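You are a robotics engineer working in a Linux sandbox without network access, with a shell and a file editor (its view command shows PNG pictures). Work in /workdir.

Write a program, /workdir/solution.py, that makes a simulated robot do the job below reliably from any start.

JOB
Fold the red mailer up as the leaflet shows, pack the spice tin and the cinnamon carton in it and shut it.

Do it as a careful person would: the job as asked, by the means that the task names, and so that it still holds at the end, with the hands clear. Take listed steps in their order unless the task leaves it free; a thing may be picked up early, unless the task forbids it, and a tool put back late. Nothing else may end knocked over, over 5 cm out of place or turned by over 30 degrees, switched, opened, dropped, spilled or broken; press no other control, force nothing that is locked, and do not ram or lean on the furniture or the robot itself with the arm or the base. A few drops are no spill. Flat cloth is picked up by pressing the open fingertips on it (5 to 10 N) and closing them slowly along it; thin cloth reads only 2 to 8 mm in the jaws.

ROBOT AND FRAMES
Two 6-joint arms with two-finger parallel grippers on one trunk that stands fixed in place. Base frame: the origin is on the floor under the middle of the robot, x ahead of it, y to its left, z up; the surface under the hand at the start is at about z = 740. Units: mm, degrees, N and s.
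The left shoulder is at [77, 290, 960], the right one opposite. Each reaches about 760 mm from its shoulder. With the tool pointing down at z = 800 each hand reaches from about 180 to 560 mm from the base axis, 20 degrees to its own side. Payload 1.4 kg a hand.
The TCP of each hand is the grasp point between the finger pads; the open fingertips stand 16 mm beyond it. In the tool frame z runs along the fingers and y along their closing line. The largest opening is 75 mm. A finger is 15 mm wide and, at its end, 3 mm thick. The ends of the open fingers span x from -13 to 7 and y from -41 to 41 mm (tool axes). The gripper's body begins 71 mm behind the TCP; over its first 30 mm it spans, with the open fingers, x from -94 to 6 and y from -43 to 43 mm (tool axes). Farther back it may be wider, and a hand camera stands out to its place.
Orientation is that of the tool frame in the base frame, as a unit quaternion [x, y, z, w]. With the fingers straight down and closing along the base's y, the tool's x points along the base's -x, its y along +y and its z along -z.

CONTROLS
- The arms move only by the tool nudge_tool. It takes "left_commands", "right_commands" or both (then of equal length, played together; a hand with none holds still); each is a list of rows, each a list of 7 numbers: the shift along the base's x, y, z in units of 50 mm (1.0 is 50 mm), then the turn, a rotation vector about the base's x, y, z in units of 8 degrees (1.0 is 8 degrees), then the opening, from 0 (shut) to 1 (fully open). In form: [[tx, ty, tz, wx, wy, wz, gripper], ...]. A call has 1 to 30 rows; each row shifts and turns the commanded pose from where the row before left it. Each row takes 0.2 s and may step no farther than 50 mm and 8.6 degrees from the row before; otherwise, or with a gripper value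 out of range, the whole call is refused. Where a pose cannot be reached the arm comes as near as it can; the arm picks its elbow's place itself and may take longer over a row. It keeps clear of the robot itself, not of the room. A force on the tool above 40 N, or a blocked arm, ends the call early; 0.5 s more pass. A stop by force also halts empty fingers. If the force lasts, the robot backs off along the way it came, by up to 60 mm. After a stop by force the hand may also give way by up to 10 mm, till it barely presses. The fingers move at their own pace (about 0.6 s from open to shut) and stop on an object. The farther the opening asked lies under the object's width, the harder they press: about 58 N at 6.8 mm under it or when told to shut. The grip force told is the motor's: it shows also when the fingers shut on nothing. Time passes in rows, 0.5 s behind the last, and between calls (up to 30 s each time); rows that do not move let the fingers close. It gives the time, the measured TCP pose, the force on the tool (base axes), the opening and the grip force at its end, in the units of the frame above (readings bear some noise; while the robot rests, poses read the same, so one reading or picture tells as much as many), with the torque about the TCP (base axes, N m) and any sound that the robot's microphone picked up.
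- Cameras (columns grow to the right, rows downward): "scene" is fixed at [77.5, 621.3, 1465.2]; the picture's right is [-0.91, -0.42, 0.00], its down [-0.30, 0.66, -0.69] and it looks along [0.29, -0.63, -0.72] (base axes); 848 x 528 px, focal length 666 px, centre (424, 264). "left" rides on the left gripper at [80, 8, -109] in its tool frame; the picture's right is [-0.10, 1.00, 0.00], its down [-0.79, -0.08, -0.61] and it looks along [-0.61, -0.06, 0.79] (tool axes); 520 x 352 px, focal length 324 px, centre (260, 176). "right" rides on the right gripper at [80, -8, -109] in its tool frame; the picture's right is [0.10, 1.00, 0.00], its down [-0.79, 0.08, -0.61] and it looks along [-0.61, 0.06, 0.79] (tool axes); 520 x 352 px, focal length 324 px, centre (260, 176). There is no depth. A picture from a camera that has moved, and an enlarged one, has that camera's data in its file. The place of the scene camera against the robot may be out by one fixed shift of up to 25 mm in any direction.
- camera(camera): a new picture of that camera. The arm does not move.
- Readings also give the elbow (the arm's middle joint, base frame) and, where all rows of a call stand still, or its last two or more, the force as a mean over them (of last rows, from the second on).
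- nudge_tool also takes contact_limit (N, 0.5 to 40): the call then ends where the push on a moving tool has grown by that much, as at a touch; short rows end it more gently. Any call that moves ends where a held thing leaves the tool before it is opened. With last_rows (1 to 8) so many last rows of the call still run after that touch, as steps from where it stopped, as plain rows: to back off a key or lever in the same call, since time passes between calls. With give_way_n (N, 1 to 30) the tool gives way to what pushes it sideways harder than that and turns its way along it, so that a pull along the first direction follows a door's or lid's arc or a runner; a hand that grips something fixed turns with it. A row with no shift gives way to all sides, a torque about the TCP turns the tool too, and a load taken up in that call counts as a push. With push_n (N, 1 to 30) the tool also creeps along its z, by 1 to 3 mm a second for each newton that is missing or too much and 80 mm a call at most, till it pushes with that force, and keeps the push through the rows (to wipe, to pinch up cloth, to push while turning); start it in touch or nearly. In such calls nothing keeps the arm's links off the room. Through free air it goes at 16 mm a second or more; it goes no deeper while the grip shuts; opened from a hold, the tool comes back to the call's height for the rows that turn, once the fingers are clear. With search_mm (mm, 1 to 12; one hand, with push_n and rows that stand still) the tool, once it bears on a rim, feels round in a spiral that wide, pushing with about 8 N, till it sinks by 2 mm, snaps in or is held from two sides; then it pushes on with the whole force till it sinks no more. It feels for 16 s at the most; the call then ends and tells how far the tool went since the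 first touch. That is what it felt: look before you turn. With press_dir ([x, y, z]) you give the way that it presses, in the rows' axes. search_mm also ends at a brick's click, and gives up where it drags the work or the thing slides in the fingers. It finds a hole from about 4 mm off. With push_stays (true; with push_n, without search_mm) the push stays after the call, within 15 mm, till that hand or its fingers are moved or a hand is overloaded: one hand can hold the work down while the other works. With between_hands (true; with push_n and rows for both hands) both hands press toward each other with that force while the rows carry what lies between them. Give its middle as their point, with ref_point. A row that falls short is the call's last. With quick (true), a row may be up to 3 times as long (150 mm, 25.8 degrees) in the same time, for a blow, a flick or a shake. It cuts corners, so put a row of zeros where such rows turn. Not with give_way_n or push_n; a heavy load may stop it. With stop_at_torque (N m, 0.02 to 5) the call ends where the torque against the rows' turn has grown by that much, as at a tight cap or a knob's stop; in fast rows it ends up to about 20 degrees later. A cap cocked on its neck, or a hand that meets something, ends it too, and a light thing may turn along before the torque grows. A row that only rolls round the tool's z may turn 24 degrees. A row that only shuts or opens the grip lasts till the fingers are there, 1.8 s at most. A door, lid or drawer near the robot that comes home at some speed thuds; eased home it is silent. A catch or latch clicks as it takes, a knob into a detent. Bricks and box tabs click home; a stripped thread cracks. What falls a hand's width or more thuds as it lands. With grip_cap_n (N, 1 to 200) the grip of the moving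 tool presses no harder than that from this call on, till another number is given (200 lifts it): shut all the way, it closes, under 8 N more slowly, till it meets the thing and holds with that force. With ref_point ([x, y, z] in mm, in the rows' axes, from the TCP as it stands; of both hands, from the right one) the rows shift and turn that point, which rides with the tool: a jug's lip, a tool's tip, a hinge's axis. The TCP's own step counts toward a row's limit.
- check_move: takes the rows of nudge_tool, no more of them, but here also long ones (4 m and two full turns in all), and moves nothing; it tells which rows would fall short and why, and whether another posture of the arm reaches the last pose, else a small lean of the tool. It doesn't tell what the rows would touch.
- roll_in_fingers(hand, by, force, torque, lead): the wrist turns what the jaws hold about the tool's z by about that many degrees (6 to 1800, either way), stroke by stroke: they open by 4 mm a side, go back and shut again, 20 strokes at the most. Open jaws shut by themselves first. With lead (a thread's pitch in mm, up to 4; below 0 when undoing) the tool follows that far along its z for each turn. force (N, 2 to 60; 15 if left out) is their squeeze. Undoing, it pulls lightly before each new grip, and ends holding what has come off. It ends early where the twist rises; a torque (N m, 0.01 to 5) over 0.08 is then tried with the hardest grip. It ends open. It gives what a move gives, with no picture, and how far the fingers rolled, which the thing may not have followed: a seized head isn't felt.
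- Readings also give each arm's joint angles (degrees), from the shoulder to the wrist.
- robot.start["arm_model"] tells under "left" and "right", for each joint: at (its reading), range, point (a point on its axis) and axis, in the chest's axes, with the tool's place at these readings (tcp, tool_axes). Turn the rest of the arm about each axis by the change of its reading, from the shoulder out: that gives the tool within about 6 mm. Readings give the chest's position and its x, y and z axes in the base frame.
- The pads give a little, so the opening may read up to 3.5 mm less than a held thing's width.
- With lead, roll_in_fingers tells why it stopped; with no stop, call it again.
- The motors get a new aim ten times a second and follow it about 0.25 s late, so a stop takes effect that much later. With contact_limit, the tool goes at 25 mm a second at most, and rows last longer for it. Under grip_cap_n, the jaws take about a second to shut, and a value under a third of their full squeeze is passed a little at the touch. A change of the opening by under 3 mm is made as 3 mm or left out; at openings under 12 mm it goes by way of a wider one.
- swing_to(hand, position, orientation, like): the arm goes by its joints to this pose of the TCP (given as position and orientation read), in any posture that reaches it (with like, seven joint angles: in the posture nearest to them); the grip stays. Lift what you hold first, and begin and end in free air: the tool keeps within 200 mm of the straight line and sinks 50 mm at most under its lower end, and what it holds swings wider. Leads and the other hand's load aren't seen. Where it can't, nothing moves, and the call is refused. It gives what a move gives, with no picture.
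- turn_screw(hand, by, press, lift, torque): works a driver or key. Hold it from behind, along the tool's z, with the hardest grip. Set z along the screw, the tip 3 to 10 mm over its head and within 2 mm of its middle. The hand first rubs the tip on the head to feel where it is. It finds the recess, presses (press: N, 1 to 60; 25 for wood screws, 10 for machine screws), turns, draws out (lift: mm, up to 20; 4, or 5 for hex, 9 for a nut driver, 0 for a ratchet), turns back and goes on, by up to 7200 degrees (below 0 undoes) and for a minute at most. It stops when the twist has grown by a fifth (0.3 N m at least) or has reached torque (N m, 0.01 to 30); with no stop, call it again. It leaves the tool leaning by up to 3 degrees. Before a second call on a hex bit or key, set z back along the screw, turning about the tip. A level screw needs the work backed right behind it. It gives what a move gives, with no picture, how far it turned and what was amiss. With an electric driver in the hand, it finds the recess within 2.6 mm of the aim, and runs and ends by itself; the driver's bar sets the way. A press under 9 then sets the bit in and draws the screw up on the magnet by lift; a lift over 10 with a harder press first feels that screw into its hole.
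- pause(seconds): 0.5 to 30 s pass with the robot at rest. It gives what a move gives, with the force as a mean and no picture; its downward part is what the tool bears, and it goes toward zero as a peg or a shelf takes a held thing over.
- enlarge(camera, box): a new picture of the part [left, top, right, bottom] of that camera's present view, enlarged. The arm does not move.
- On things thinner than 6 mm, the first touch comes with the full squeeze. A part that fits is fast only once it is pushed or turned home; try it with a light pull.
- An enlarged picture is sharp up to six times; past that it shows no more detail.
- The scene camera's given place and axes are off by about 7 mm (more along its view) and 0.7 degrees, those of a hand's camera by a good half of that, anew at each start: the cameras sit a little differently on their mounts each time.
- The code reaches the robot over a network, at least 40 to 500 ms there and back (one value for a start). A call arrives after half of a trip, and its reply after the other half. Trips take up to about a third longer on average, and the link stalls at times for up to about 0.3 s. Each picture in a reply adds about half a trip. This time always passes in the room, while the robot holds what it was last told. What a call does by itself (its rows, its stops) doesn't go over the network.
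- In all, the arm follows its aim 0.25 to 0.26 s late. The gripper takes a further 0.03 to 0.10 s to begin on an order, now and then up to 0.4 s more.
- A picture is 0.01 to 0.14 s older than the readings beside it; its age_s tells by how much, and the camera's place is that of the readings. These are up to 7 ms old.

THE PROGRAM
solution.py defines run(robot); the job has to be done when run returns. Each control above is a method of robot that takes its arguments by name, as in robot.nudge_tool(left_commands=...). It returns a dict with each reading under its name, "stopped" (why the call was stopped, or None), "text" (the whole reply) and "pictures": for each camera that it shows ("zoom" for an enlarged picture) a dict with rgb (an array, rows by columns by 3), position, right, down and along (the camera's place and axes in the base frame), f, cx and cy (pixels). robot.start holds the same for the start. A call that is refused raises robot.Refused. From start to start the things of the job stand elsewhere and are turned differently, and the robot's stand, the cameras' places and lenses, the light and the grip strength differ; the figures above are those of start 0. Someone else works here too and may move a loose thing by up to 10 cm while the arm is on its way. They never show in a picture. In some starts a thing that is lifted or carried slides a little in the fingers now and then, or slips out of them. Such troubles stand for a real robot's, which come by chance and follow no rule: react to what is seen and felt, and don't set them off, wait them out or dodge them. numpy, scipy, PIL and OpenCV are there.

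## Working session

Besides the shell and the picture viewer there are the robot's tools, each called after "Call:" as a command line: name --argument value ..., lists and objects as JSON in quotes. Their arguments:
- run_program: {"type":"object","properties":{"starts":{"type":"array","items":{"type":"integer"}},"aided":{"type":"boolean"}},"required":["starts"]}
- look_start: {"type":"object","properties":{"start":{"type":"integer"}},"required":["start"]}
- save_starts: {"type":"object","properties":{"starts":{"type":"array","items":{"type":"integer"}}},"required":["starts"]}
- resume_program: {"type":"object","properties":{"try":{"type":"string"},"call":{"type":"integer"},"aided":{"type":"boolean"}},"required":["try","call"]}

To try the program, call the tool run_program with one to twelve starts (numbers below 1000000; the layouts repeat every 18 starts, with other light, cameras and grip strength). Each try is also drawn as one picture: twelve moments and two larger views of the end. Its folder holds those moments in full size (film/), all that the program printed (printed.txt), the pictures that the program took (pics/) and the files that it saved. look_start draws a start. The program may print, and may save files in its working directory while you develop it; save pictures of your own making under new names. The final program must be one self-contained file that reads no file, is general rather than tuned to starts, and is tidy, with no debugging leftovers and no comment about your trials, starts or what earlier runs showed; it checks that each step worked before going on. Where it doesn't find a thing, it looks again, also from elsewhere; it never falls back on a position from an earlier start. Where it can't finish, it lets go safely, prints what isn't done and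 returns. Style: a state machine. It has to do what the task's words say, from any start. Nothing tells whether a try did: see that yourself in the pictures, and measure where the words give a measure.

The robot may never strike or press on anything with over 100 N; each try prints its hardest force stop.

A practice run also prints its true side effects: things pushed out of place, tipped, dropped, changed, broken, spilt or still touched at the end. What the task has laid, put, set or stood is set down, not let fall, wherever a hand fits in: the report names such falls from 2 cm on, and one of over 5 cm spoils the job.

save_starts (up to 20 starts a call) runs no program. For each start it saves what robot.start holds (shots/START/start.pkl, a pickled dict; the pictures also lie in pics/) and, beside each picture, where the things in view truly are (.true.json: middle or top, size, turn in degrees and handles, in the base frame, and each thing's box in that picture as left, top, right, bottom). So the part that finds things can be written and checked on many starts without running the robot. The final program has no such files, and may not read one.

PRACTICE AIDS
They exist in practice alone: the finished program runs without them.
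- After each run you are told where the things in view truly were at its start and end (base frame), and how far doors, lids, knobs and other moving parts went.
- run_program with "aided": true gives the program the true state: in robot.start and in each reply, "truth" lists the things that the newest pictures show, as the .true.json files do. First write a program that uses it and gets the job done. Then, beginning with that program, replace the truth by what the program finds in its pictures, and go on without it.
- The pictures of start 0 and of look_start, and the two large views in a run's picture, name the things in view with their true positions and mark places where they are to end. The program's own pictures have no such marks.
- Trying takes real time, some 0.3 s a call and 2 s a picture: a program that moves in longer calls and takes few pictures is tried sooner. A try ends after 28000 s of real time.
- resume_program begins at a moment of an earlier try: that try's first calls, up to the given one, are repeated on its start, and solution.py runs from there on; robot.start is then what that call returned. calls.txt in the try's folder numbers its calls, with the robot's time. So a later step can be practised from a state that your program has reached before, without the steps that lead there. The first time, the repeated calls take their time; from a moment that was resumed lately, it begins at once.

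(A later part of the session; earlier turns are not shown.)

```bash
cd /workdir && cat src/d_hands.py
```

```text
# ---------------------------------------------------------------- hand poses
# Poses in the mailer's frame are written for the left hand; `sided` mirrors them for the right.

BENCH = vec(385, 0, 0)
FLIP = np.diag([1.0, -1, 1, 1])
SETTING_TIME = 4


def sided(hand, T):
    return T if hand == "left" else FLIP @ T @ FLIP


def flat_hand(lean, swing=0.0, forward=0.0):
    """Fingers closing along v and camera to the front; tipped to the front, leant out, then swung round to the front."""
    return rot(Z, swing) @ rot(X, -lean) @ rot(Y, -forward) @ DOWN


def edge_hand(lean, forward=0.0):
    """Fingers closing along u and camera to the side; leant out to the side, then to the front."""
    return rot(Y, -forward) @ rot(X, -lean) @ frame(-Z, Y)


def overhand(lean):
    """Like edge_hand, but with the camera on the inner side, where the fingers have their straight edge."""
    return edge_hand(lean) @ rot(Z, 180)


def tip_at(point, rotation, tip=TIP):
    return pose(np.asarray(point, float) - rotation @ tip, rotation)


LID_VIEW = tip_at((10, 150, 230), edge_hand(22))
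WALL_VIEW = tip_at((-50, 125, 150), flat_hand(0, 0, 10))


def finger(rotation, direction, opening=OPEN):
    """The tip, in the tool's frame, of the finger that lies farther in this direction."""
    return TIP + np.sign(rotation[:, 1] @ direction) * opening / 2 * Y


def standing(u, v, rotation):
    """The pose with the fingertips' lower corner on the card."""
    return tip_at((u, v, CARD), rotation, vec(0.5 - 5.5 * np.sign(rotation[2, 0]), 0, TIP[2]))


def front_hold(angle, radius=26):
    """The pose that pinches the front wall, standing at this angle, with the fingertips this far from its crease."""
    return about(vec(-HALF_DEPTH, 0, CARD / 2), Y, angle - 90) @ tip_at((-HALF_DEPTH, 58, radius), edge_hand(30))


def astride(v, z, lean, opening=SHUT):
    """The pose for work on a side wall, given by where the inner fingertip is."""
    rotation = flat_hand(lean, 0, 22)
    return tip_at((-22, v, z), rotation, finger(rotation, -Y, opening))


def upright_by(angle):
    """The direction that is tipped by this angle from straight up toward the front."""
    return vec(-sin(angle), 0, cos(angle))


def on_lid(angle, radius, v, out=CARD / 2):
    """A point on the outside of the lid, lowered by this angle, this far from its hinge."""
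    return vec(HALF_DEPTH, v, HEIGHT + CARD / 2) + radius * upright_by(angle) + out * upright_by(angle - 90)


def lid_press(lid, radius, forward=-8, opening=OPEN):
    """The pose in which the rear one of the open fingers lies on the lid."""
    rotation = edge_hand(35, forward)
    return tip_at(on_lid(lid, radius, -5), rotation, finger(rotation, X, opening) + 4 * X)


def raised(T, height):
    return pose(height * Z) @ T


def backed(T, distance):
    """The pose drawn back along the fingers."""
    return T @ pose(-distance * Z)


def down(newtons):
    return -newtons * Z


def laid(place, height=0.0):
    return pose((*place[:2], TABLE + height), rot(Z, place[2]))


def grasp(lean):
    """The pose, in a pack's frame, that holds it across its middle, leaning toward the camera's side."""
    return tip_at((0, 0, 11), flat_hand(0, 0, lean))


def clear_of_lid(u):
    """How far a hand that reaches into the mailer at u has to lean to the front for its wrist to clear the upright lid."""
    return np.degrees(np.arcsin(np.clip((u + 28) / 190, 0, 0.5)))


def bearing(hand, place):
    """The direction, in degrees, in which this arm reaches out to a place."""
    return np.degrees(np.arctan2(place[1] - SIGN[hand] * 300, place[0] - 60))


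def nearer_hand(place):
    return "left" if place[1] > 0 else "right"


def easiest(options, ease, enough=10):
    """The first option that is easy enough, or else the one that comes nearest to that."""
    return max(options, key=lambda option: min(ease(option), enough))


def wing_reach(place):
    """With the flat blank at this place: the hand nearer to a wing, how far it tips back to prise it, and the room left."""
    def ease(tip_back):
        return min(room(hand, laid(place) @ sided(hand, tip_at((190, 110, 12), flat_hand(-rock, 0, tip_back)))) for rock in (0, 22))

    hand = min(HANDS, key=lambda side: np.linalg.norm(apply(laid(place), (190, SIGN[side] * 143, 0))[:2] - (77, SIGN[side] * 290)))
    return hand, easiest((5, 12, 20), ease, 6), max(map(ease, (5, 12, 20)))


def handiness(place):
    """Above 0 where the flat blank has a wing within reach and leaves both hands room in front of the trunk."""
    return min(wing_reach(place)[2] - 5, (place[0] - 215 * abs(sin(place[2])) - 230) / 2)


# ---------------------------------------------------------------- moves and looks that the steps share

class Hands:
    def __init__(self, robot):
        self.rig = Rig(robot)
        self.holder = self.load = None
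        self.last_seen, self.set_in = {}, set()

    @property
    def belief(self):
        return self.rig.belief

    def angle(self, crease):
        return self.belief.angles[crease]

    def at(self, hand, T):
        return self.belief.box @ sided(hand, T)

    def towards(self, hand, direction):
        return self.belief.box[:3, :3] @ (vec(1, SIGN[hand], 1) * direction)

    def room(self, hand, *poses):
        return min(room(hand, self.at(hand, T)) for T in poses)

    def unturned(self, hand):
        """The turn that takes most of the mailer's heading out of a hand's pose."""
        return rot(Z, -0.6 * SIGN[hand] * self.belief.place[2])

    def is_at(self, place, shift, turn):
        miss = self.belief.place - place
        return np.hypot(*miss[:2]) < shift and abs(miss[2]) < turn

    def has_card(self, hand):
        return 0.8 < self.rig.width(hand) < 8

    def go(self, hand, *poses, **options):
        return self.rig.path(hand).to(*[self.at(hand, T) for T in poses], **options)

    def swing(self, hand, goal, **options):
        """The path to a pose in the base frame that rolls the wrist the way its joint can go."""
        path = self.rig.path(hand)
        start = path.last[0]
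        _, _, axes, angles = arm_posture(hand, start)
        roll = arm_posture(hand, goal)[3][5] - angles[5]
        if abs(roll) > 110:
            path.to(pose((start + goal)[:3, 3] / 2, rot(axes[5], roll / 2) @ start[:3, :3]), **options)
        return path.to(goal, **options)

    def press(self, hand, T, newtons, grip=SHUT):
        """The path that comes down gently on the card at T and presses on it."""
        return (self.go(hand, raised(T, 70), grip=grip).to(self.at(hand, raised(T, 12)))
                .to(self.at(hand, raised(T, -2)), step=5).to(self.at(hand, T), push=down(newtons)))

    def braced(self, path):
        """Plays one hand's path while the other, which holds the mailer, counters its sideways push."""
        T, opening, force = self.rig.row[OTHER[path.hand]]
        rows = [(T, opening, force * Z - push * (1, 1, 0)) for _, _, push in path.rows]
        self.rig.run(path, Path(OTHER[path.hand], rows[-1], rows))

    def rise(self, hand, height):
        path = self.rig.path(hand)
        return path.to(path.last[0]).to(raised(path.last[0], height))

    def let_go(self, hand):
        """Opens a hand a little and draws it back along its fingers, then up."""
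        rig = self.rig
        rig.relax(hand, rig.row[hand][1])
        start = rig.row[hand][0]
        rig.try_run(rig.path(hand).stay(0.4).stay(0.6, grip=min(rig.width(hand) + 14, OPEN)), grip_cap_n=200)
        if start[2, 3] < TABLE + 190:
            ways = [[backed(start, back), raised(backed(start, back), up)] for back in (70, 35, 0) for up in (90, 50, 20)]
            rig.try_run(rig.path(hand).to(*easiest(ways, lambda way: min(room(hand, T) for T in way), 2), step=20))

    # ------------------------------------------------------------ the mailer

    def lookout(self, hand):
        """The pose beside the mailer from which a hand's camera sees all of it, and in which the hand is out of the way."""
        options = [tip_at((-nearer, 215, 160), self.unturned(hand) @ edge_hand(4)) for nearer in (0, 30, 60, 90)]
        return easiest(options, lambda T: self.room(hand, T), 8)

    def take_lookouts(self, grip=OPEN):
        self.rig.run(*[self.swing(hand, self.at(hand, self.lookout(hand)), grip=grip) for hand in HANDS])

    def measure(self, views, shift, expected):
        """Fits the mailer's place and the creases named, each given as (expected, least, most). Tells if it fits."""
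        belief, before = self.belief, (self.belief.state.copy(), self.belief.cov.copy())
        creases = {name.replace("_", " "): angles for name, angles in expected.items()}
        for name, (angle, _, _) in creases.items():
            belief.expect_angle(name, angle, 5)
        belief.expect_place(belief.place, min(shift, 40), min(shift / 3, 10))
        if shift > 40:
            belief.expect_place(belief.search_place(views, belief.place, shift, 54), 40, 10)
        for _ in range(2 if creases else 1):
            if 8 < shift <= 40:
                belief.expect_place(belief.search_place(views, belief.place, 42, 18), 6, 2)
            for name, (_, least, most) in creases.items():
                belief.scan_angle(views, name, np.arange(least, most + 1, 4.0))
        views = sorted(views, key=lambda view: -(view.card > 0).sum())
        counts = [shift > 40 and belief.fit(view, belief.search_place([view], belief.place, 42, 6)) or belief.fit(view) for view in views]
        if max(counts) > 25:
            return True
        belief.state, belief.cov = before
        for view in views:
            belief.aim_view(view)
        return False

    def inspect(self, hands=HANDS, shift=6, **expected):
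        views = [self.rig.look(hand) for hand in hands]
        require(self.measure(views, shift, expected) or self.measure(views, 30, expected), "the mailer is not where it should be")

    def look_over(self, **options):
        self.take_lookouts(SHUT)
        self.inspect(**options)

    def look_at_lid(self, **expected):
        self.rig.run(*[self.go(hand, LID_VIEW, grip=OPEN) for hand in HANDS])
        self.inspect(shift=12, **expected)

    def overview(self, x=340, y=140, yaw=0, z=975, middle=0):
        """Takes both hands high over the table and gives their pictures."""
        rig = self.rig
        rig.run(*[self.swing(hand, pose((x, middle + SIGN[hand] * y, z), flat_hand(0, SIGN[hand] * yaw)), grip=OPEN) for hand in HANDS])
        return [rig.look(hand) for hand in HANDS]

    def calibrate(self):
        """A good fit of the blank in a hand's picture shows how far that arm truly stands from where it reads."""
        belief, unsure = self.belief, set(HANDS)
        for x, yaw in ((295, -25), (280, 0), (310, -50)):
            for view in self.overview(x, 115, yaw, 955, np.clip(belief.place[1], -90, 90)):
                if belief.fit(view, belief.search_place([view], belief.place, 56, 12)) > 70:
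                    unsure.discard(view.camera)
            if not unsure:
                return
        raise Snag("a hand's camera gets no good view of the blank")

    def find_mailer(self, **expected):
        for viewpoint in ((340, 140), (290, 150, -20), (330, 260, -60)):
            if self.measure(self.overview(*viewpoint) + [self.rig.look("scene")], 224, expected):
                return
        raise Snag("the mailer is nowhere to be seen")

    def hold_front(self, hand, angle=86):
        """Pinches the front wall upright and presses the mailer down on the bench; the other hand then lets go of it."""
        rig, belief, before = self.rig, self.belief, self.holder
        if before == hand:
            return
        first = min(self.angle("front"), angle)
        rig.run(self.go(hand, pose(80 * upright_by(90 - first)) @ front_hold(first), grip=40)
                .to(self.at(hand, front_hold(first)), step=25).stay(1.0, grip=SHUT))
        require(self.has_card(hand), "the front wall is not in the jaws")
        if before is None and not (first > 80 and self.is_at(BENCH, 12, 3)):
            rig.run(self.go(hand, front_hold(angle), push=down(4)))
            belief.expect_place(BENCH, 8, 3)
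            belief.expect_angle("front", angle, 0.5)
            rig.run(self.go(hand, front_hold(angle), push=down(3), step=10, turn=3))
        rig.run(self.go(hand, front_hold(angle), push=down(18)))
        self.release_front()
        self.holder = hand

    def release_front(self):
        if self.holder:
            path, self.holder = self.rig.path(self.holder), None
            self.rig.run(path.to(path.last[0]).stay(0.6, grip=40).to(raised(path.last[0], 80)))

    def prise(self, hand, flap, edge, outward, camera_side, tip_back, most):
        """One open finger pins the card, the other pinches a flat flap's edge and rocks it up; it stays a little raised."""
        rig, gap = self.rig, 6
        upright = rot(np.cross(Z, camera_side), tip_back) @ frame(-Z, camera_side)
        pin, bite = edge + (gap - OPEN) * outward + CARD * Z, OPEN - gap

        def rocked(angle, opening=OPEN):
            return tip_at(pin, rot(np.cross(outward, Z), angle) @ upright, finger(upright, -outward, opening) + 4 * X)

        def pinching(angle, opening):
            return trim @ self.at(hand, rocked(angle, opening))

        def settle(first):
            """Rocks the hand from this angle until the pinning finger takes the load from the one on the table."""
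            rig.run(rig.path(hand).to(raised(pinching(first, OPEN), 10), step=8).to(raised(pinching(first, OPEN), 3), step=5))
            for angle in np.arange(first, 2.5):
                rig.run(rig.path(hand).to(pinching(angle, OPEN), step=5, push=down(12)).stay(0.2))
                if np.cross(self.towards(hand, outward), Z) @ rig.reading[hand + "_ft_torque"] < -0.1:
                    break
            return settle(first - 4) if angle == first > -12 else angle

        most = next((a for a in range(most, 16, -4) if self.room(hand, rocked(a)) > 5), 16)
        rig.run(self.go(hand, raised(rocked(0), 100), raised(rocked(0), 60), grip=OPEN))
        self.inspect([hand], 8)
        level = -2
        for attempt in range(5):
            if self.angle(flap) > (7 if attempt else 14):
                return
            rig.run(self.go(hand, raised(rocked(level - 3), 14), step=25))
            trim = pose(rig.lag(hand) * (1, 1, 0))
            level = settle(level - 3.5)
            for start, angle in ((level - 0.5, 20), (level, most)):
                rig.try_run(rig.path(hand).to(pinching(start, OPEN), push=down(18)).to(pinching(start, bite), push=down(18), grip=bite - 3)
                            .stay(0.6).stay(1.0, grip=bite - 22), grip_cap_n=11)
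                rig.try_run(rig.path(hand).to(pinching(start + 4, bite), push=down(18), turn=2)
                            .to(pinching(angle, bite - angle / 8), push=down(18)).stay(0.2))
                rig.try_run(rig.path(hand).stay(0.4, grip=OPEN).to(pinching(angle / 2, OPEN), push=down(6)))
            rig.run(self.rise(hand, 15).to(self.at(hand, raised(rocked(0), 60))), grip_cap_n=200)
            self.inspect([hand], 4, **{flap: (9, 0, 60)})
        require(self.angle(flap) > 7, f"the {flap} does not come off the table")

    def take_wing(self, hand, beside):
        """Pinches a wing of the upright lid, while the other hand plays the path beside."""
        hold = self.wing_hold(self.angle("back"), min(self.angle(hand + " wing"), 20))
        self.rig.run(self.go(hand, pose((-50, 30, 0)) @ backed(hold, 60), backed(hold, 60), grip=OPEN), beside)
        self.rig.run(self.go(hand, hold, step=25).stay(1.0, grip=SHUT))
        require(self.has_card(hand), "the lid's wing is not in the jaws")
        return hold

    def wing_hold(self, back, wing):
        poses = panel_poses({"back": back, "lid": self.angle("lid"), "left wing": wing})
        return poses["left wing"] @ tip_at((188, 108, CARD / 2), rot(Y, 90) @ edge_hand(50))

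    def leave_wing(self, hand, hold):
        outside = backed(hold, 60)
        self.rig.run(self.rig.path(hand).stay(0.4, grip=OPEN).to(self.at(hand, outside), self.at(hand, pose((-60, 30, 0)) @ outside)))

    # ------------------------------------------------------------ the packs

    def stand_by(self, hand):
        return self.swing(hand, pose((350, SIGN[hand] * 270, 930), flat_hand(0, -SIGN[hand] * 45)), grip=OPEN)

    def in_mailer(self, place):
        """A pack's place in the mailer's frame."""
        u, v, _ = apply(inv(self.belief.box), (*place[:2], TABLE))
        return vec(u, v, (place[2] - self.belief.place[2]) % 180)

    def is_inside(self, place):
        u, v, _ = self.in_mailer(place)
        return self.angle("front") > 80 and -HALF_DEPTH - 12 < u < 2 * HALF_DEPTH and abs(v) < HALF_WIDTH + 12

    def grip_for(self, hand, place):
        """How best to take a pack: the place with its heading turned to suit the wrist, the lean, and the room left."""
        def ease(option):
            hold = laid(option[0]) @ grasp(option[1])
            return min(room(hand, hold), room(hand, raised(hold, 45)), 12 + option[1])

        options = [(vec(*place[:2], place[2] + turn), lean) for lean in (14, 22, 8, 30, 0, -10) for turn in (0, 180)]
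        best = easiest(options, ease)
        return (*best, ease(best))

    def close_look(self, hand, ware, place, aside):
        """Brings a hand's camera over a place, or this far aside from it to shift any glare, and gives what it sees of the pack."""
        if self.is_inside(place):
            self.take_lookouts()
            self.rig.run(self.go(hand, tip_at((-10, 52, 145), edge_hand(1, 7))))
            view = self.rig.look(hand)
            self.rig.run(self.go(hand, self.lookout(hand)))
            self.measure([view], 6, {})
            return ware.sight(view, inside=True)
        turned, lean, _ = self.grip_for(hand, place)
        headings = (turned[2], bearing(hand, place), bearing(hand, place) - SIGN[hand] * 60)
        viewpoints = [laid((*place[:2], heading)) @ grasp(tilt) @ pose((back, aside, -105))
                      for back in (50, 100, 150) for heading in headings for tilt in (min(lean, 14), 20, -10)]
        viewpoint = easiest(viewpoints, lambda T: room(hand, T), 6)
        self.rig.run(self.swing(hand, viewpoint, grip=OPEN))
        return ware.sight(self.rig.look(hand))

    def clues(self, ware):
        """Places where the pack may be: where it was last, then what ever more pictures show."""
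        if ware.name in self.last_seen:
            yield self.belief.place if ware.name in self.set_in else self.last_seen[ware.name]
        for viewpoint in ((330, 330), (340, 200, 50), (290, 150, -20), (300, 400, -50)):
            views = self.overview(*viewpoint) + [self.rig.look("scene")]
            for place, misfit in sorted((ware.sight(view) for view in views), key=lambda sighting: sighting[1]):
                if place is not None:
                    yield place

    def find(self, ware):
        """The pack's place as a hand's camera sees it from close by, and that hand."""
        for place in self.clues(ware):
            for aside, tolerance in ((0, 2.5), (40, 3), (-40, 4.5)):
                if not (170 < place[0] < 760 and abs(place[1]) < 680):
                    break
                aim, hand = place, nearer_hand(place)
                place, misfit = self.close_look(hand, ware, aim, aside)
                if place is None:
                    break
                if misfit < tolerance * (2.4 if self.is_inside(place) else 1) and np.linalg.norm((place - aim)[:2]) < 45:
                    self.last_seen[ware.name] = place
                    return place, hand
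        raise Snag(f"the {ware.name} is nowhere to be seen")

    def rake(self, hand, place):
        """Presses shut fingertips on a pack that is out of reach and draws it nearer. Gives where it should then be."""
        way = -vec(cos(bearing(hand, place)), sin(bearing(hand, place)), 0)
        distance = easiest(range(30, 121, 15), lambda far: self.grip_for(hand, place + far * way)[2], 14)
        touches = [laid((*place[:2], bearing(hand, place))) @ tip_at((0, 0, Ware.THICK), flat_hand(-SIGN[hand] * lean, -SIGN[hand] * 90))
                   for lean in (20, 35, 50, 60)]
        touch = easiest(touches, lambda T: min(room(hand, T), room(hand, raised(T, 40))))
        drawn = pose(distance * way) @ touch
        self.rig.run(self.swing(hand, raised(touch, 40), grip=SHUT).to(raised(touch, 8), step=15).to(touch, step=4, push=down(5))
                     .to(drawn, step=8, push=down(5) + 2 * way).stay(0.2).to(raised(drawn, 50), step=15))
        return place + distance * way

    def fetch(self, ware):
        """Finds a pack and, where it lies too far out, draws it within reach. Gives its place and the hand to take it."""
        for _ in range(4):
            place, hand = self.find(ware)
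            if place[0] < 450 or self.is_inside(place) or self.grip_for(hand, place)[2] > 4:
                return place, hand
            self.last_seen[ware.name] = self.rake(hand, place)
        raise Snag(f"the {ware.name} is out of reach")

    def has_ware(self, hand, ware):
        return abs(self.rig.width(hand) - ware.width) < 7

    def take(self, hand, ware, hold, opening=OPEN):
        """Shuts the jaws on a pack at this pose of the base frame and lifts it a little."""
        rig = self.rig
        self.set_in.discard(ware.name)
        rig.run(self.swing(hand, backed(hold, 45), grip=opening).to(hold, step=10))
        require(rig.lag(hand)[2] > -5, f"a finger came down on the {ware.name}")
        rig.run(rig.path(hand).stay(1.4, grip=SHUT), grip_cap_n=20)
        self.load = (hand, ware, hold)
        self.carry(rig.path(hand).to(raised(hold, 22), step=10))

    def carry(self, path):
        hand, ware, _ = self.load
        try:
            self.rig.run(path, carrying=True)
        finally:
            tool = self.rig.tool(hand)
            self.last_seen[ware.name] = vec(*tool[:2, 3], np.degrees(np.arctan2(-tool[0, 1], tool[1, 1])))
        require(self.has_ware(hand, ware), f"the {ware.name} is not in the jaws")

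    def set_down(self, T, spread):
        """Lowers the pack until it bears, opens the jaws by this much and draws them out along the fingers."""
        rig, (hand, ware, _) = self.rig, self.load
        self.carry(rig.path(hand).to(T, step=5, push=down(3)).stay(0.4))
        require(rig.lag(hand)[2] > -16, f"the {ware.name} came down on something")
        self.load = None
        rig.run(rig.path(hand).stay(0.8, grip=rig.width(hand) + spread).to(backed(T, 25), step=8).to(backed(T, 70), step=15), grip_cap_n=200)

    def put_back(self):
        """Returns a pack that is still in the jaws to where it was taken from."""
        if self.load and self.has_ware(*self.load[:2]):
            hand, _, hold = self.load
            self.rig.relax(hand, SHUT)
            over = [raised(T, TABLE + 115 - T[2, 3]) for T in (self.rig.tool(hand), hold)]
            self.carry(self.rig.path(hand).to(*over, raised(hold, 12), step=20))
            self.set_down(hold, 12)
        self.load = None
```

```bash
cd /workdir && cat src/b_vision.py src/b_wares.py
```

```text
# ---------------------------------------------------------------- pictures

class View:
    """A picture with the pose of its camera, sorted into red card, bright background and dark robot."""

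    def __init__(self, camera, picture):
        self.camera = camera
        self.rgb = np.asarray(picture["rgb"], np.float32)
        self.f, self.centre = picture["f"], vec(picture["cx"], picture["cy"])
        self.told = pose(picture["position"], frame(picture["along"], np.asarray(picture["right"], float)))
        self.pose = self.told
        self.smooth = cv2.GaussianBlur(self.rgb, (0, 0), 0.8)
        red = redness(self.smooth)
        bright = self.smooth[..., 1] > 0.45 * np.percentile(self.smooth[..., 1], 92)
        self.card = (red > 0.25).astype(np.float32) - ((red < 0.18) & bright)

    def pixel(self, points):
        local = (points - self.pose[:3, 3]) @ self.pose[:3, :3]
        return self.centre + self.f * local[..., :2] / np.maximum(local[..., 2:], 20)

    def on_level(self, pixels, z):
        rays = np.column_stack([(pixels - self.centre) / self.f, np.ones(len(pixels))]) @ self.pose[:3, :3].T
        return self.pose[:3, 3] + rays * (z - self.pose[2, 3]) / np.minimum(rays[:, 2:], -1e-3)

    def pixel_rates(self, points, normals):
        """How fast each point's pixel moves along its normal under a twist of the point (shift, turn)."""
        local = (points - self.pose[:3, 3]) @ self.pose[:3, :3]
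        depth = local[:, 2:]
        rate = self.f / depth * np.column_stack([normals, -(normals * local[:, :2] / depth).sum(1)])
        rate = rate @ self.pose[:3, :3].T
        return np.hstack([rate, np.cross(points, rate)])

    def silhouette(self, slabs, scale=1):
        mask = np.zeros((self.rgb.shape[0] * scale, self.rgb.shape[1] * scale), np.uint8)
        for solid in slabs:
            corners = np.clip(self.pixel(solid) * scale - 0.5, -9000, 9000)
            cv2.fillConvexPoly(mask, cv2.convexHull(np.round(corners.reshape(-1, 2) * 16).astype(np.int32)), 1, shift=4)
        return mask

    def covers(self, slabs, points):
        """Which points the slabs would hide or back, also beyond the picture's border."""
        wide = copy.copy(self)
        wide.f = self.f / 3
        return sample(wide.silhouette(slabs), wide.pixel(points[None]))[0] > 0


def redness(rgb):
    return (rgb[..., 0] - rgb[..., 1]) / (rgb[..., 0] + rgb[..., 1] + 10)


def sample(image, pixels):
    pixels = (pixels - 0.5).astype(np.float32)
    return cv2.remap(image, pixels[..., 0], pixels[..., 1], cv2.INTER_LINEAR)


def folded_slabs(box, angles):
    return [apply(box @ T, SLABS[name]) for name, T in panel_poses(angles).items()]


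def rim_samples(spacing=5.0):
    """Points along the panels' rims, in pairs on both faces, with the rim's direction and the panel's number."""
    rows = []
    for number, (_, _, _, outline) in enumerate(PANELS.values()):
        for a, b in zip(outline, np.roll(outline, -1, 0)):
            count = int(np.linalg.norm(b - a) / spacing)
            rows += [(*(a + (b - a) * (i + 0.5) / count), z, *unit(b - a), 0, number)
                     for i in range(count) for z in (0, CARD)]
    rows = np.array(rows)
    return rows[:, :3], rows[:, 3:6], rows[:, 6].astype(int)


def carried_by(name):
    return {name} | carried_by(PANELS[name][0]) if name else set()


RIM, RIM_DIRECTION, RIM_PANEL = rim_samples()
RIM_SENSE = np.sign([cv2.contourArea(np.float32(panel[3]), True) for panel in PANELS.values()])
RIM_TURNS_WITH = np.array([[crease in carried_by(name) for crease in CREASES] for name in PANELS])[RIM_PANEL]


def outline_points(view, box, angles):
    """The rim points that lie on the mailer's silhouette: their numbers, places, pixels and outward normals."""
    poses = (box @ np.array([*map(panel_poses(angles).get, PANELS)]))[RIM_PANEL]
    points = np.einsum("nij,nj->ni", poses[:, :3, :3], RIM) + poses[:, :3, 3]
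    pixels = view.pixel(points)
    along = view.pixel(points + np.einsum("nij,nj->ni", poses[:, :3, :3], RIM_DIRECTION)) - pixels
    normals = along[:, ::-1] * (1, -1) / (np.linalg.norm(along, axis=1)[:, None] + 1e-9)
    probes = pixels[:, None] + normals[:, None] * vec(-4, -2.5, -0.9, 0.9, 2.5, 4)[:, None]
    covered = sample(view.silhouette(folded_slabs(box, angles), 2), 2 * probes) > 0
    outward = covered[:, 1:3].all(1) & ~covered[:, 3:].any(1)
    inward = covered[:, 3:5].all(1) & ~covered[:, :3].any(1)
    normals[inward] *= -1
    outermost = ((pixels - pixels[np.arange(len(pixels)) ^ 1]) * normals).sum(1) >= 0
    in_picture = ((pixels > 5) & (pixels < vec(*view.rgb.shape[1::-1]) - 5)).all(1)
    numbers = np.flatnonzero((outward | inward) & outermost & in_picture)
    return numbers, points[numbers], pixels[numbers], normals[numbers]


def card_edges(view, pixels, normals, reach):
    """How far along each normal, within its reach, red card gives way to the background; NaN where it doesn't."""
    steps = np.arange(-np.ceil(reach.max()) - 3, np.ceil(reach.max()) + 3.1, 0.5)
    colours = sample(view.rgb, pixels[:, None] + steps[:, None] * normals[:, None])
    green, red = colours[..., 1], redness(colours)
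    valid = (red[:, :-12] > 0.22) & (red[:, 12:] < 0.1) & (green[:, 12:] > 1.5 * green[:, :-12] + 15)
    offset = steps[6:-6] / reach[:, None]
    strength = (green[:, 7:-5] - green[:, 5:-7]) * np.exp(-offset ** 2) * (valid & (abs(offset) <= 1))
    rows, window = np.arange(len(pixels))[:, None], strength.argmax(1)[:, None] + np.arange(2, 11)
    weight = np.maximum(green[rows, window + 1] - green[rows, window - 1], 0) ** 2 + 1e-6
    return np.where(strength.max(1) > 2, (weight * steps[window]).sum(1) / weight.sum(1), np.nan)


def fingertip_pixel(view, expected):
    """The apex of the dark fingertip near the expected pixel, or None."""
    corner = np.round(expected - (24, 22)).astype(int)
    patch = cv2.resize(view.rgb[corner[1]:corner[1] + 44, corner[0]:corner[0] + 48, 0], None, fx=4, fy=4)
    dark, light = np.percentile(patch[-24:], 3), np.percentile(patch[:100], 25)
    count, labels = cv2.connectedComponents((patch < (dark + light) / 2).astype(np.uint8))
    if light < 1.6 * dark + 10 or count < 2:
        return None
    ys, xs = np.nonzero(labels == np.bincount(labels[-1], minlength=count)[1:].argmax() + 1)
    top = ys < ys.min() + 12
    if ys.min() == 0 or not 170 < top.sum() < 380:
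        return None
    return corner + (vec(xs[top].mean(), ys[top].mean()) + 0.5) / 4


# ---------------------------------------------------------------- what the robot believes

def turn_twists(points, axes):
    axes = np.radians(axes)
    return np.hstack([np.cross(points, axes), axes])


def frame_twists(T):
    axes = T[:3, :3].T
    return np.vstack([np.hstack([axes, 0 * axes]), turn_twists(T[:3, 3], axes)])


class Belief:
    """One Kalman filter for the joints' offsets, the cameras' mounts, the mailer's pose and its crease angles."""

    JOINTS = {"left": slice(0, 6), "right": slice(6, 12)}
    MOUNT = {"left": slice(12, 18), "right": slice(18, 24), "scene": slice(24, 30)}
    JITTER, BOX, ANGLES = slice(30, 36), slice(36, 42), slice(42, 58)
    APEX = vec(3.4, 39.0, 15.2)

    def __init__(self, told_mounts):
        self.told_mount = told_mounts
        self.state = np.zeros(58)
        self.cov = np.diag(np.r_[[0.5, 0.8, 1, 1.3, 1.4, 2.2] * 2, [3, 3, 3, 0.3, 0.3, 0.3] * 2,
                                 [13, 13, 13, 0.6, 0.6, 0.6], [0.1] * 28] ** 2)

    def reset(self, where, values, spread):
        where = np.atleast_1d(np.arange(len(self.state))[where])
        self.state[where] = values
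        self.cov[where], self.cov[:, where] = 0, 0
        self.cov[where, where] = np.square(spread)

    @property
    def place(self):
        """The mailer's x, y and heading."""
        return self.state[self.BOX][[0, 1, 5]]

    @property
    def box(self):
        x, y, z, roll, pitch, heading = self.state[self.BOX]
        return pose((x, y, TABLE + z), rot(Z, heading) @ rot((roll, pitch, 0), 1.0))

    @property
    def angles(self):
        return dict(zip(CREASES, self.state[self.ANGLES]))

    def expect_place(self, place, shift, turn, tilt=0.1):
        self.reset(self.BOX, (*place[:2], 0, 0, 0, place[2]), (shift, shift, 0.1 + tilt, tilt, tilt, turn))

    def expect_angle(self, name, angle, spread):
        self.reset(self.ANGLES.start + CREASES.index(name), angle, spread)

    def true_tool(self, hand, read):
        """Where the tool truly is when the motors read this pose."""
        _, points, axes, _ = arm_posture(hand, read)
        weight = (axes * np.cross(apply(read, (-40, 0, -110)) - points, -Z)).sum(1)
        sag = vec(0, 0.0009, 0.0018, 0.009, 0, 0) * weight + vec(0, 0, 0, 0, 0.35, 0.3) * np.tanh(weight / 11)
        for point, axis, offset in reversed(list(zip(points, axes, self.state[self.JOINTS[hand]] + sag))):
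            read = about(point, axis, offset) @ read
        return read

    def reading_for(self, hand, wanted):
        read = wanted
        for _ in range(2):
            read = wanted @ inv(self.true_tool(hand, read)) @ read
        return read

    def aim_view(self, view):
        """Sets the view's camera pose, and gives the twist of the picture's content for each part of the state."""
        twists = np.zeros((len(self.state), 6))
        view.pose = view.told
        if view.camera in HANDS:
            read = view.told @ inv(self.told_mount[view.camera])
            view.pose = self.true_tool(view.camera, read) @ self.told_mount[view.camera]
            twists[self.JOINTS[view.camera]] = -turn_twists(*arm_posture(view.camera, read)[1:3])
        view.pose = view.pose @ twist(self.state[self.MOUNT[view.camera]]) @ twist(self.state[self.JITTER])
        twists[self.MOUNT[view.camera]] = twists[self.JITTER] = -frame_twists(view.pose)
        return twists

    def sight_fingertips(self, view):
        """The open fingertips show how a hand's camera sits on its mount."""
        mount = self.MOUNT[view.camera]
        for side in (1, -1):
            tip = np.tile(self.APEX * (1, side, 1), (2, 1))
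            view.pose = self.told_mount[view.camera] @ twist(self.state[mount])
            expected = view.pixel(tip[0])
            seen = fingertip_pixel(view, expected)
            if seen is None:
                continue
            rates = np.zeros((2, len(self.state)))
            rates[:, mount] = -view.pixel_rates(tip, np.eye(2)) @ frame_twists(view.pose).T
            spread = rates @ self.cov @ rates.T + 0.6 ** 2 * np.eye(2)
            if (seen - expected) @ np.linalg.solve(spread, seen - expected) < 16:
                gain = self.cov @ rates.T @ np.linalg.inv(spread)
                self.state = self.state + gain @ (seen - expected)
                self.cov = self.cov - gain @ rates @ self.cov

    def fit(self, view, guess=None):
        """Fits the mailer's silhouette to the picture. Gives how many of its edge points agree; a poor fit is dropped."""
        jitter = 0.1 if view.camera == "scene" else 1.0
        self.reset(self.JITTER, 0, jitter * vec(0.9, 0.9, 0.9, 0.2, 0.2, 0.2))
        prior, prior_weight, cov = self.state.copy(), np.linalg.inv(self.cov), self.cov
        if guess is not None:
            self.state[self.BOX][[0, 1, 5]] = guess
        for limit in (30, 24, 18, 11, 7, 4, 3, 3):
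            twists, box, poses = self.aim_view(view), self.box, panel_poses(self.angles)
            twists[self.BOX] = frame_twists(box)
            twists[self.BOX][:3, :3] = np.eye(3)
            creases = [(box @ poses[name], name) for name in CREASES]
            twists[self.ANGLES] = turn_twists([apply(T, PANELS[name][1]) for T, name in creases],
                                              [T[:3, :3] @ CREASE_AXIS[name] for T, name in creases])
            numbers, points, pixels, normals = outline_points(view, box, self.angles)
            if len(numbers) < 12:
                self.state = prior
                return 0
            rates = view.pixel_rates(points, normals) @ twists.T
            rates[:, self.ANGLES] *= RIM_TURNS_WITH[numbers]
            reach = np.clip(3 * np.sqrt(((rates @ self.cov) * rates).sum(1)), 3, limit)
            miss = card_edges(view, pixels, normals, reach)
            found = ~np.isnan(miss)
            rates, miss, scale = rates[found], miss[found], reach[found] / 4
            step = np.zeros(len(prior))
            for _ in range(4):
                weight = 0.4 / (scale ** 2 + (miss - rates @ step) ** 2)
                cov = np.linalg.inv(prior_weight + rates.T @ (rates * weight[:, None]))
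                step = cov @ (rates.T @ (weight * miss) - prior_weight @ (self.state - prior))
            self.state = self.state + step
        in_sight = (sample(view.card, pixels[:, None] + normals[:, None] * vec(-4, 4)[:, None]) != 0).all(1)
        close = int((abs(miss) < 1.5).sum())
        if close > max(0.55 * in_sight.sum(), 12):
            self.cov = cov
        else:
            self.state, close = prior, 0
        self.aim_view(view)
        return close

    def agreement(self, views, angles):
        """Red pixels less background pixels that the mailer would cover if it were folded by these angles."""
        return sum(float((view.card * view.silhouette(folded_slabs(self.box, angles))).sum()) for view in views)

    def scan_angle(self, views, name, candidates):
        """Takes the crease's angle that explains the pictures best."""
        scores = np.array([self.agreement(views, {**self.angles, name: angle}) for angle in candidates])
        near_best = np.asarray(candidates)[scores > scores.max() - 40]
        self.expect_angle(name, near_best[abs(near_best - self.angles[name]).argmin()], 3 + np.ptp(near_best) / 3)

    def search_place(self, views, middle, shift, turn):
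        """The place, within this shift and turn of the middle, where the mailer as folded explains the pictures best."""
        poses = np.array([*map(panel_poses(self.angles).get, PANELS)])[RIM_PANEL[::10]]
        outward = np.cross(RIM_DIRECTION[::10], Z) * RIM_SENSE[RIM_PANEL[::10], None]
        inner, outer = (np.einsum("nij,nj->ni", poses[:, :3, :3], RIM[::10] + margin * outward) + poses[:, :3, 3]
                        for margin in (-7, 9))
        maps = [cv2.GaussianBlur(view.card, (0, 0), 1.5) for view in views]
        for view in views:
            self.aim_view(view)
        for step, step_turn in ((14, 6), (4, 2)):
            offsets = np.arange(-shift, shift + 1, step)
            spots = np.array([(middle[0] + a, middle[1] + b, TABLE) for a in offsets for b in offsets])
            best = (-np.inf, middle)
            for heading in middle[2] + np.arange(-turn, turn + 1, step_turn):
                box, score = pose((*middle[:2], TABLE), rot(Z, heading)), 0
                for view, image in zip(views, maps):
                    free = ~view.covers(folded_slabs(box, self.angles), apply(box, outer))
                    for points, sign in ((inner, 1), (outer[free], -1)):
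                        seen = sign * sample(image, view.pixel(spots[:, None] + points @ box[:3, :3].T))
                        score = score + np.minimum(seen, 0.3 * seen).sum(1)
                best = max(best, (score.max(), (*spots[score.argmax(), :2], heading)))
            middle, shift, turn = best[1], 16, 6
        return vec(*middle)


# ---------------------------------------------------------------- the tin and the carton

def greenness(rgb):
    return (rgb[..., 1] - rgb[..., 0]) / (rgb[..., 1] + rgb[..., 0] + 14)


def yellowness(rgb):
    return (rgb[..., :2].min(-1) - rgb[..., 2]) / (rgb[..., 1] + rgb[..., 2] + 14)


class Ware:
    """A flat pack with a coloured rim. Its place is x, y and the heading of its long side.

    The levels tell how far its tint lies above the table's, everywhere and at its best: on the table, and in the mailer.
    """

    THICK = 20.0
    SPOKES = np.array([(cos(a), sin(a)) for a in range(0, 360, 10)]).T

    def __init__(self, name, length, width, chamfer, tint, levels):
        self.name, self.length, self.width, self.tint, self.levels = name, length, width, tint, levels
        half = [(length / 2, width / 2 - chamfer), (length / 2 - chamfer, width / 2)]
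        self.outline = np.array(mirrored(half + [(-u, v) for u, v in half[::-1]]))

    def solid(self, place, floor=0.0):
        return apply(pose((*place[:2], TABLE + floor), rot(Z, place[2])), slab(self.outline, 0, self.THICK))

    def clearance(self, place, rectangles):
        rim = self.solid(place)[0]
        rim = np.vstack([rim, (rim + np.roll(rim, 1, 0)) / 2])
        return min((abs(apply(inv(T), rim)[:, :2] - middle) - half).max(1).min() for T, middle, half in rectangles)

    def patches(self, view, inside):
        """The pixels of each patch in the picture that has this pack's colour and about its size."""
        tint, (weak, strong) = self.tint(view.smooth), self.levels[inside]
        tint = tint - np.percentile(tint[view.card < 0], 85)
        count, labels = cv2.connectedComponents(cv2.morphologyEx(np.uint8(tint > weak), cv2.MORPH_CLOSE, np.ones((5, 5))))
        for label in np.flatnonzero(np.bincount(labels[tint > strong], minlength=count) > 25):
            pixels = np.argwhere(labels == label)[:, ::-1] + 0.5
            sides = cv2.minAreaRect(np.float32(view.on_level(pixels, TABLE + self.THICK)[:, :2]))[1]
            if 0.45 < max(sides) / self.length < 1.7 and min(sides) > 12:
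                yield pixels

    def match(self, view, pixels, floor):
        """The place where the pack's outline fits this patch best, and the mean misfit in mm."""
        middle, sides, heading = cv2.minAreaRect(np.float32(view.on_level(pixels, TABLE + floor + 0.7 * self.THICK)[:, :2]))
        reach = (pixels @ self.SPOKES).max(0)
        scale = np.linalg.norm(vec(*middle, TABLE) - view.pose[:3, 3]) / view.f

        def misfit(place):
            return scale * ((view.pixel(self.solid(place, floor).reshape(-1, 3)) @ self.SPOKES).max(0) - reach)

        best = min((least_squares(misfit, (*middle, heading + turn), loss="soft_l1") for turn in (0, 90)), key=lambda fit: fit.cost)
        return best.x, abs(best.fun).mean()

    def sight(self, view, inside=False):
        """The best match in the picture; with a great misfit the pack is partly hidden."""
        matches = [self.match(view, pixels, CARD * inside) for pixels in self.patches(view, inside)]
        return min(matches, key=lambda match: match[1], default=(None, np.inf))


CARTON = Ware("cinnamon carton", 110, 44, 1, greenness, ((0.06, 0.11), (-0.13, 0.07)))
TIN = Ware("spice tin", 85, 52, 3, yellowness, ((0.12, 0.22), (0.24, 0.32)))
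WARES = (CARTON, TIN)
```

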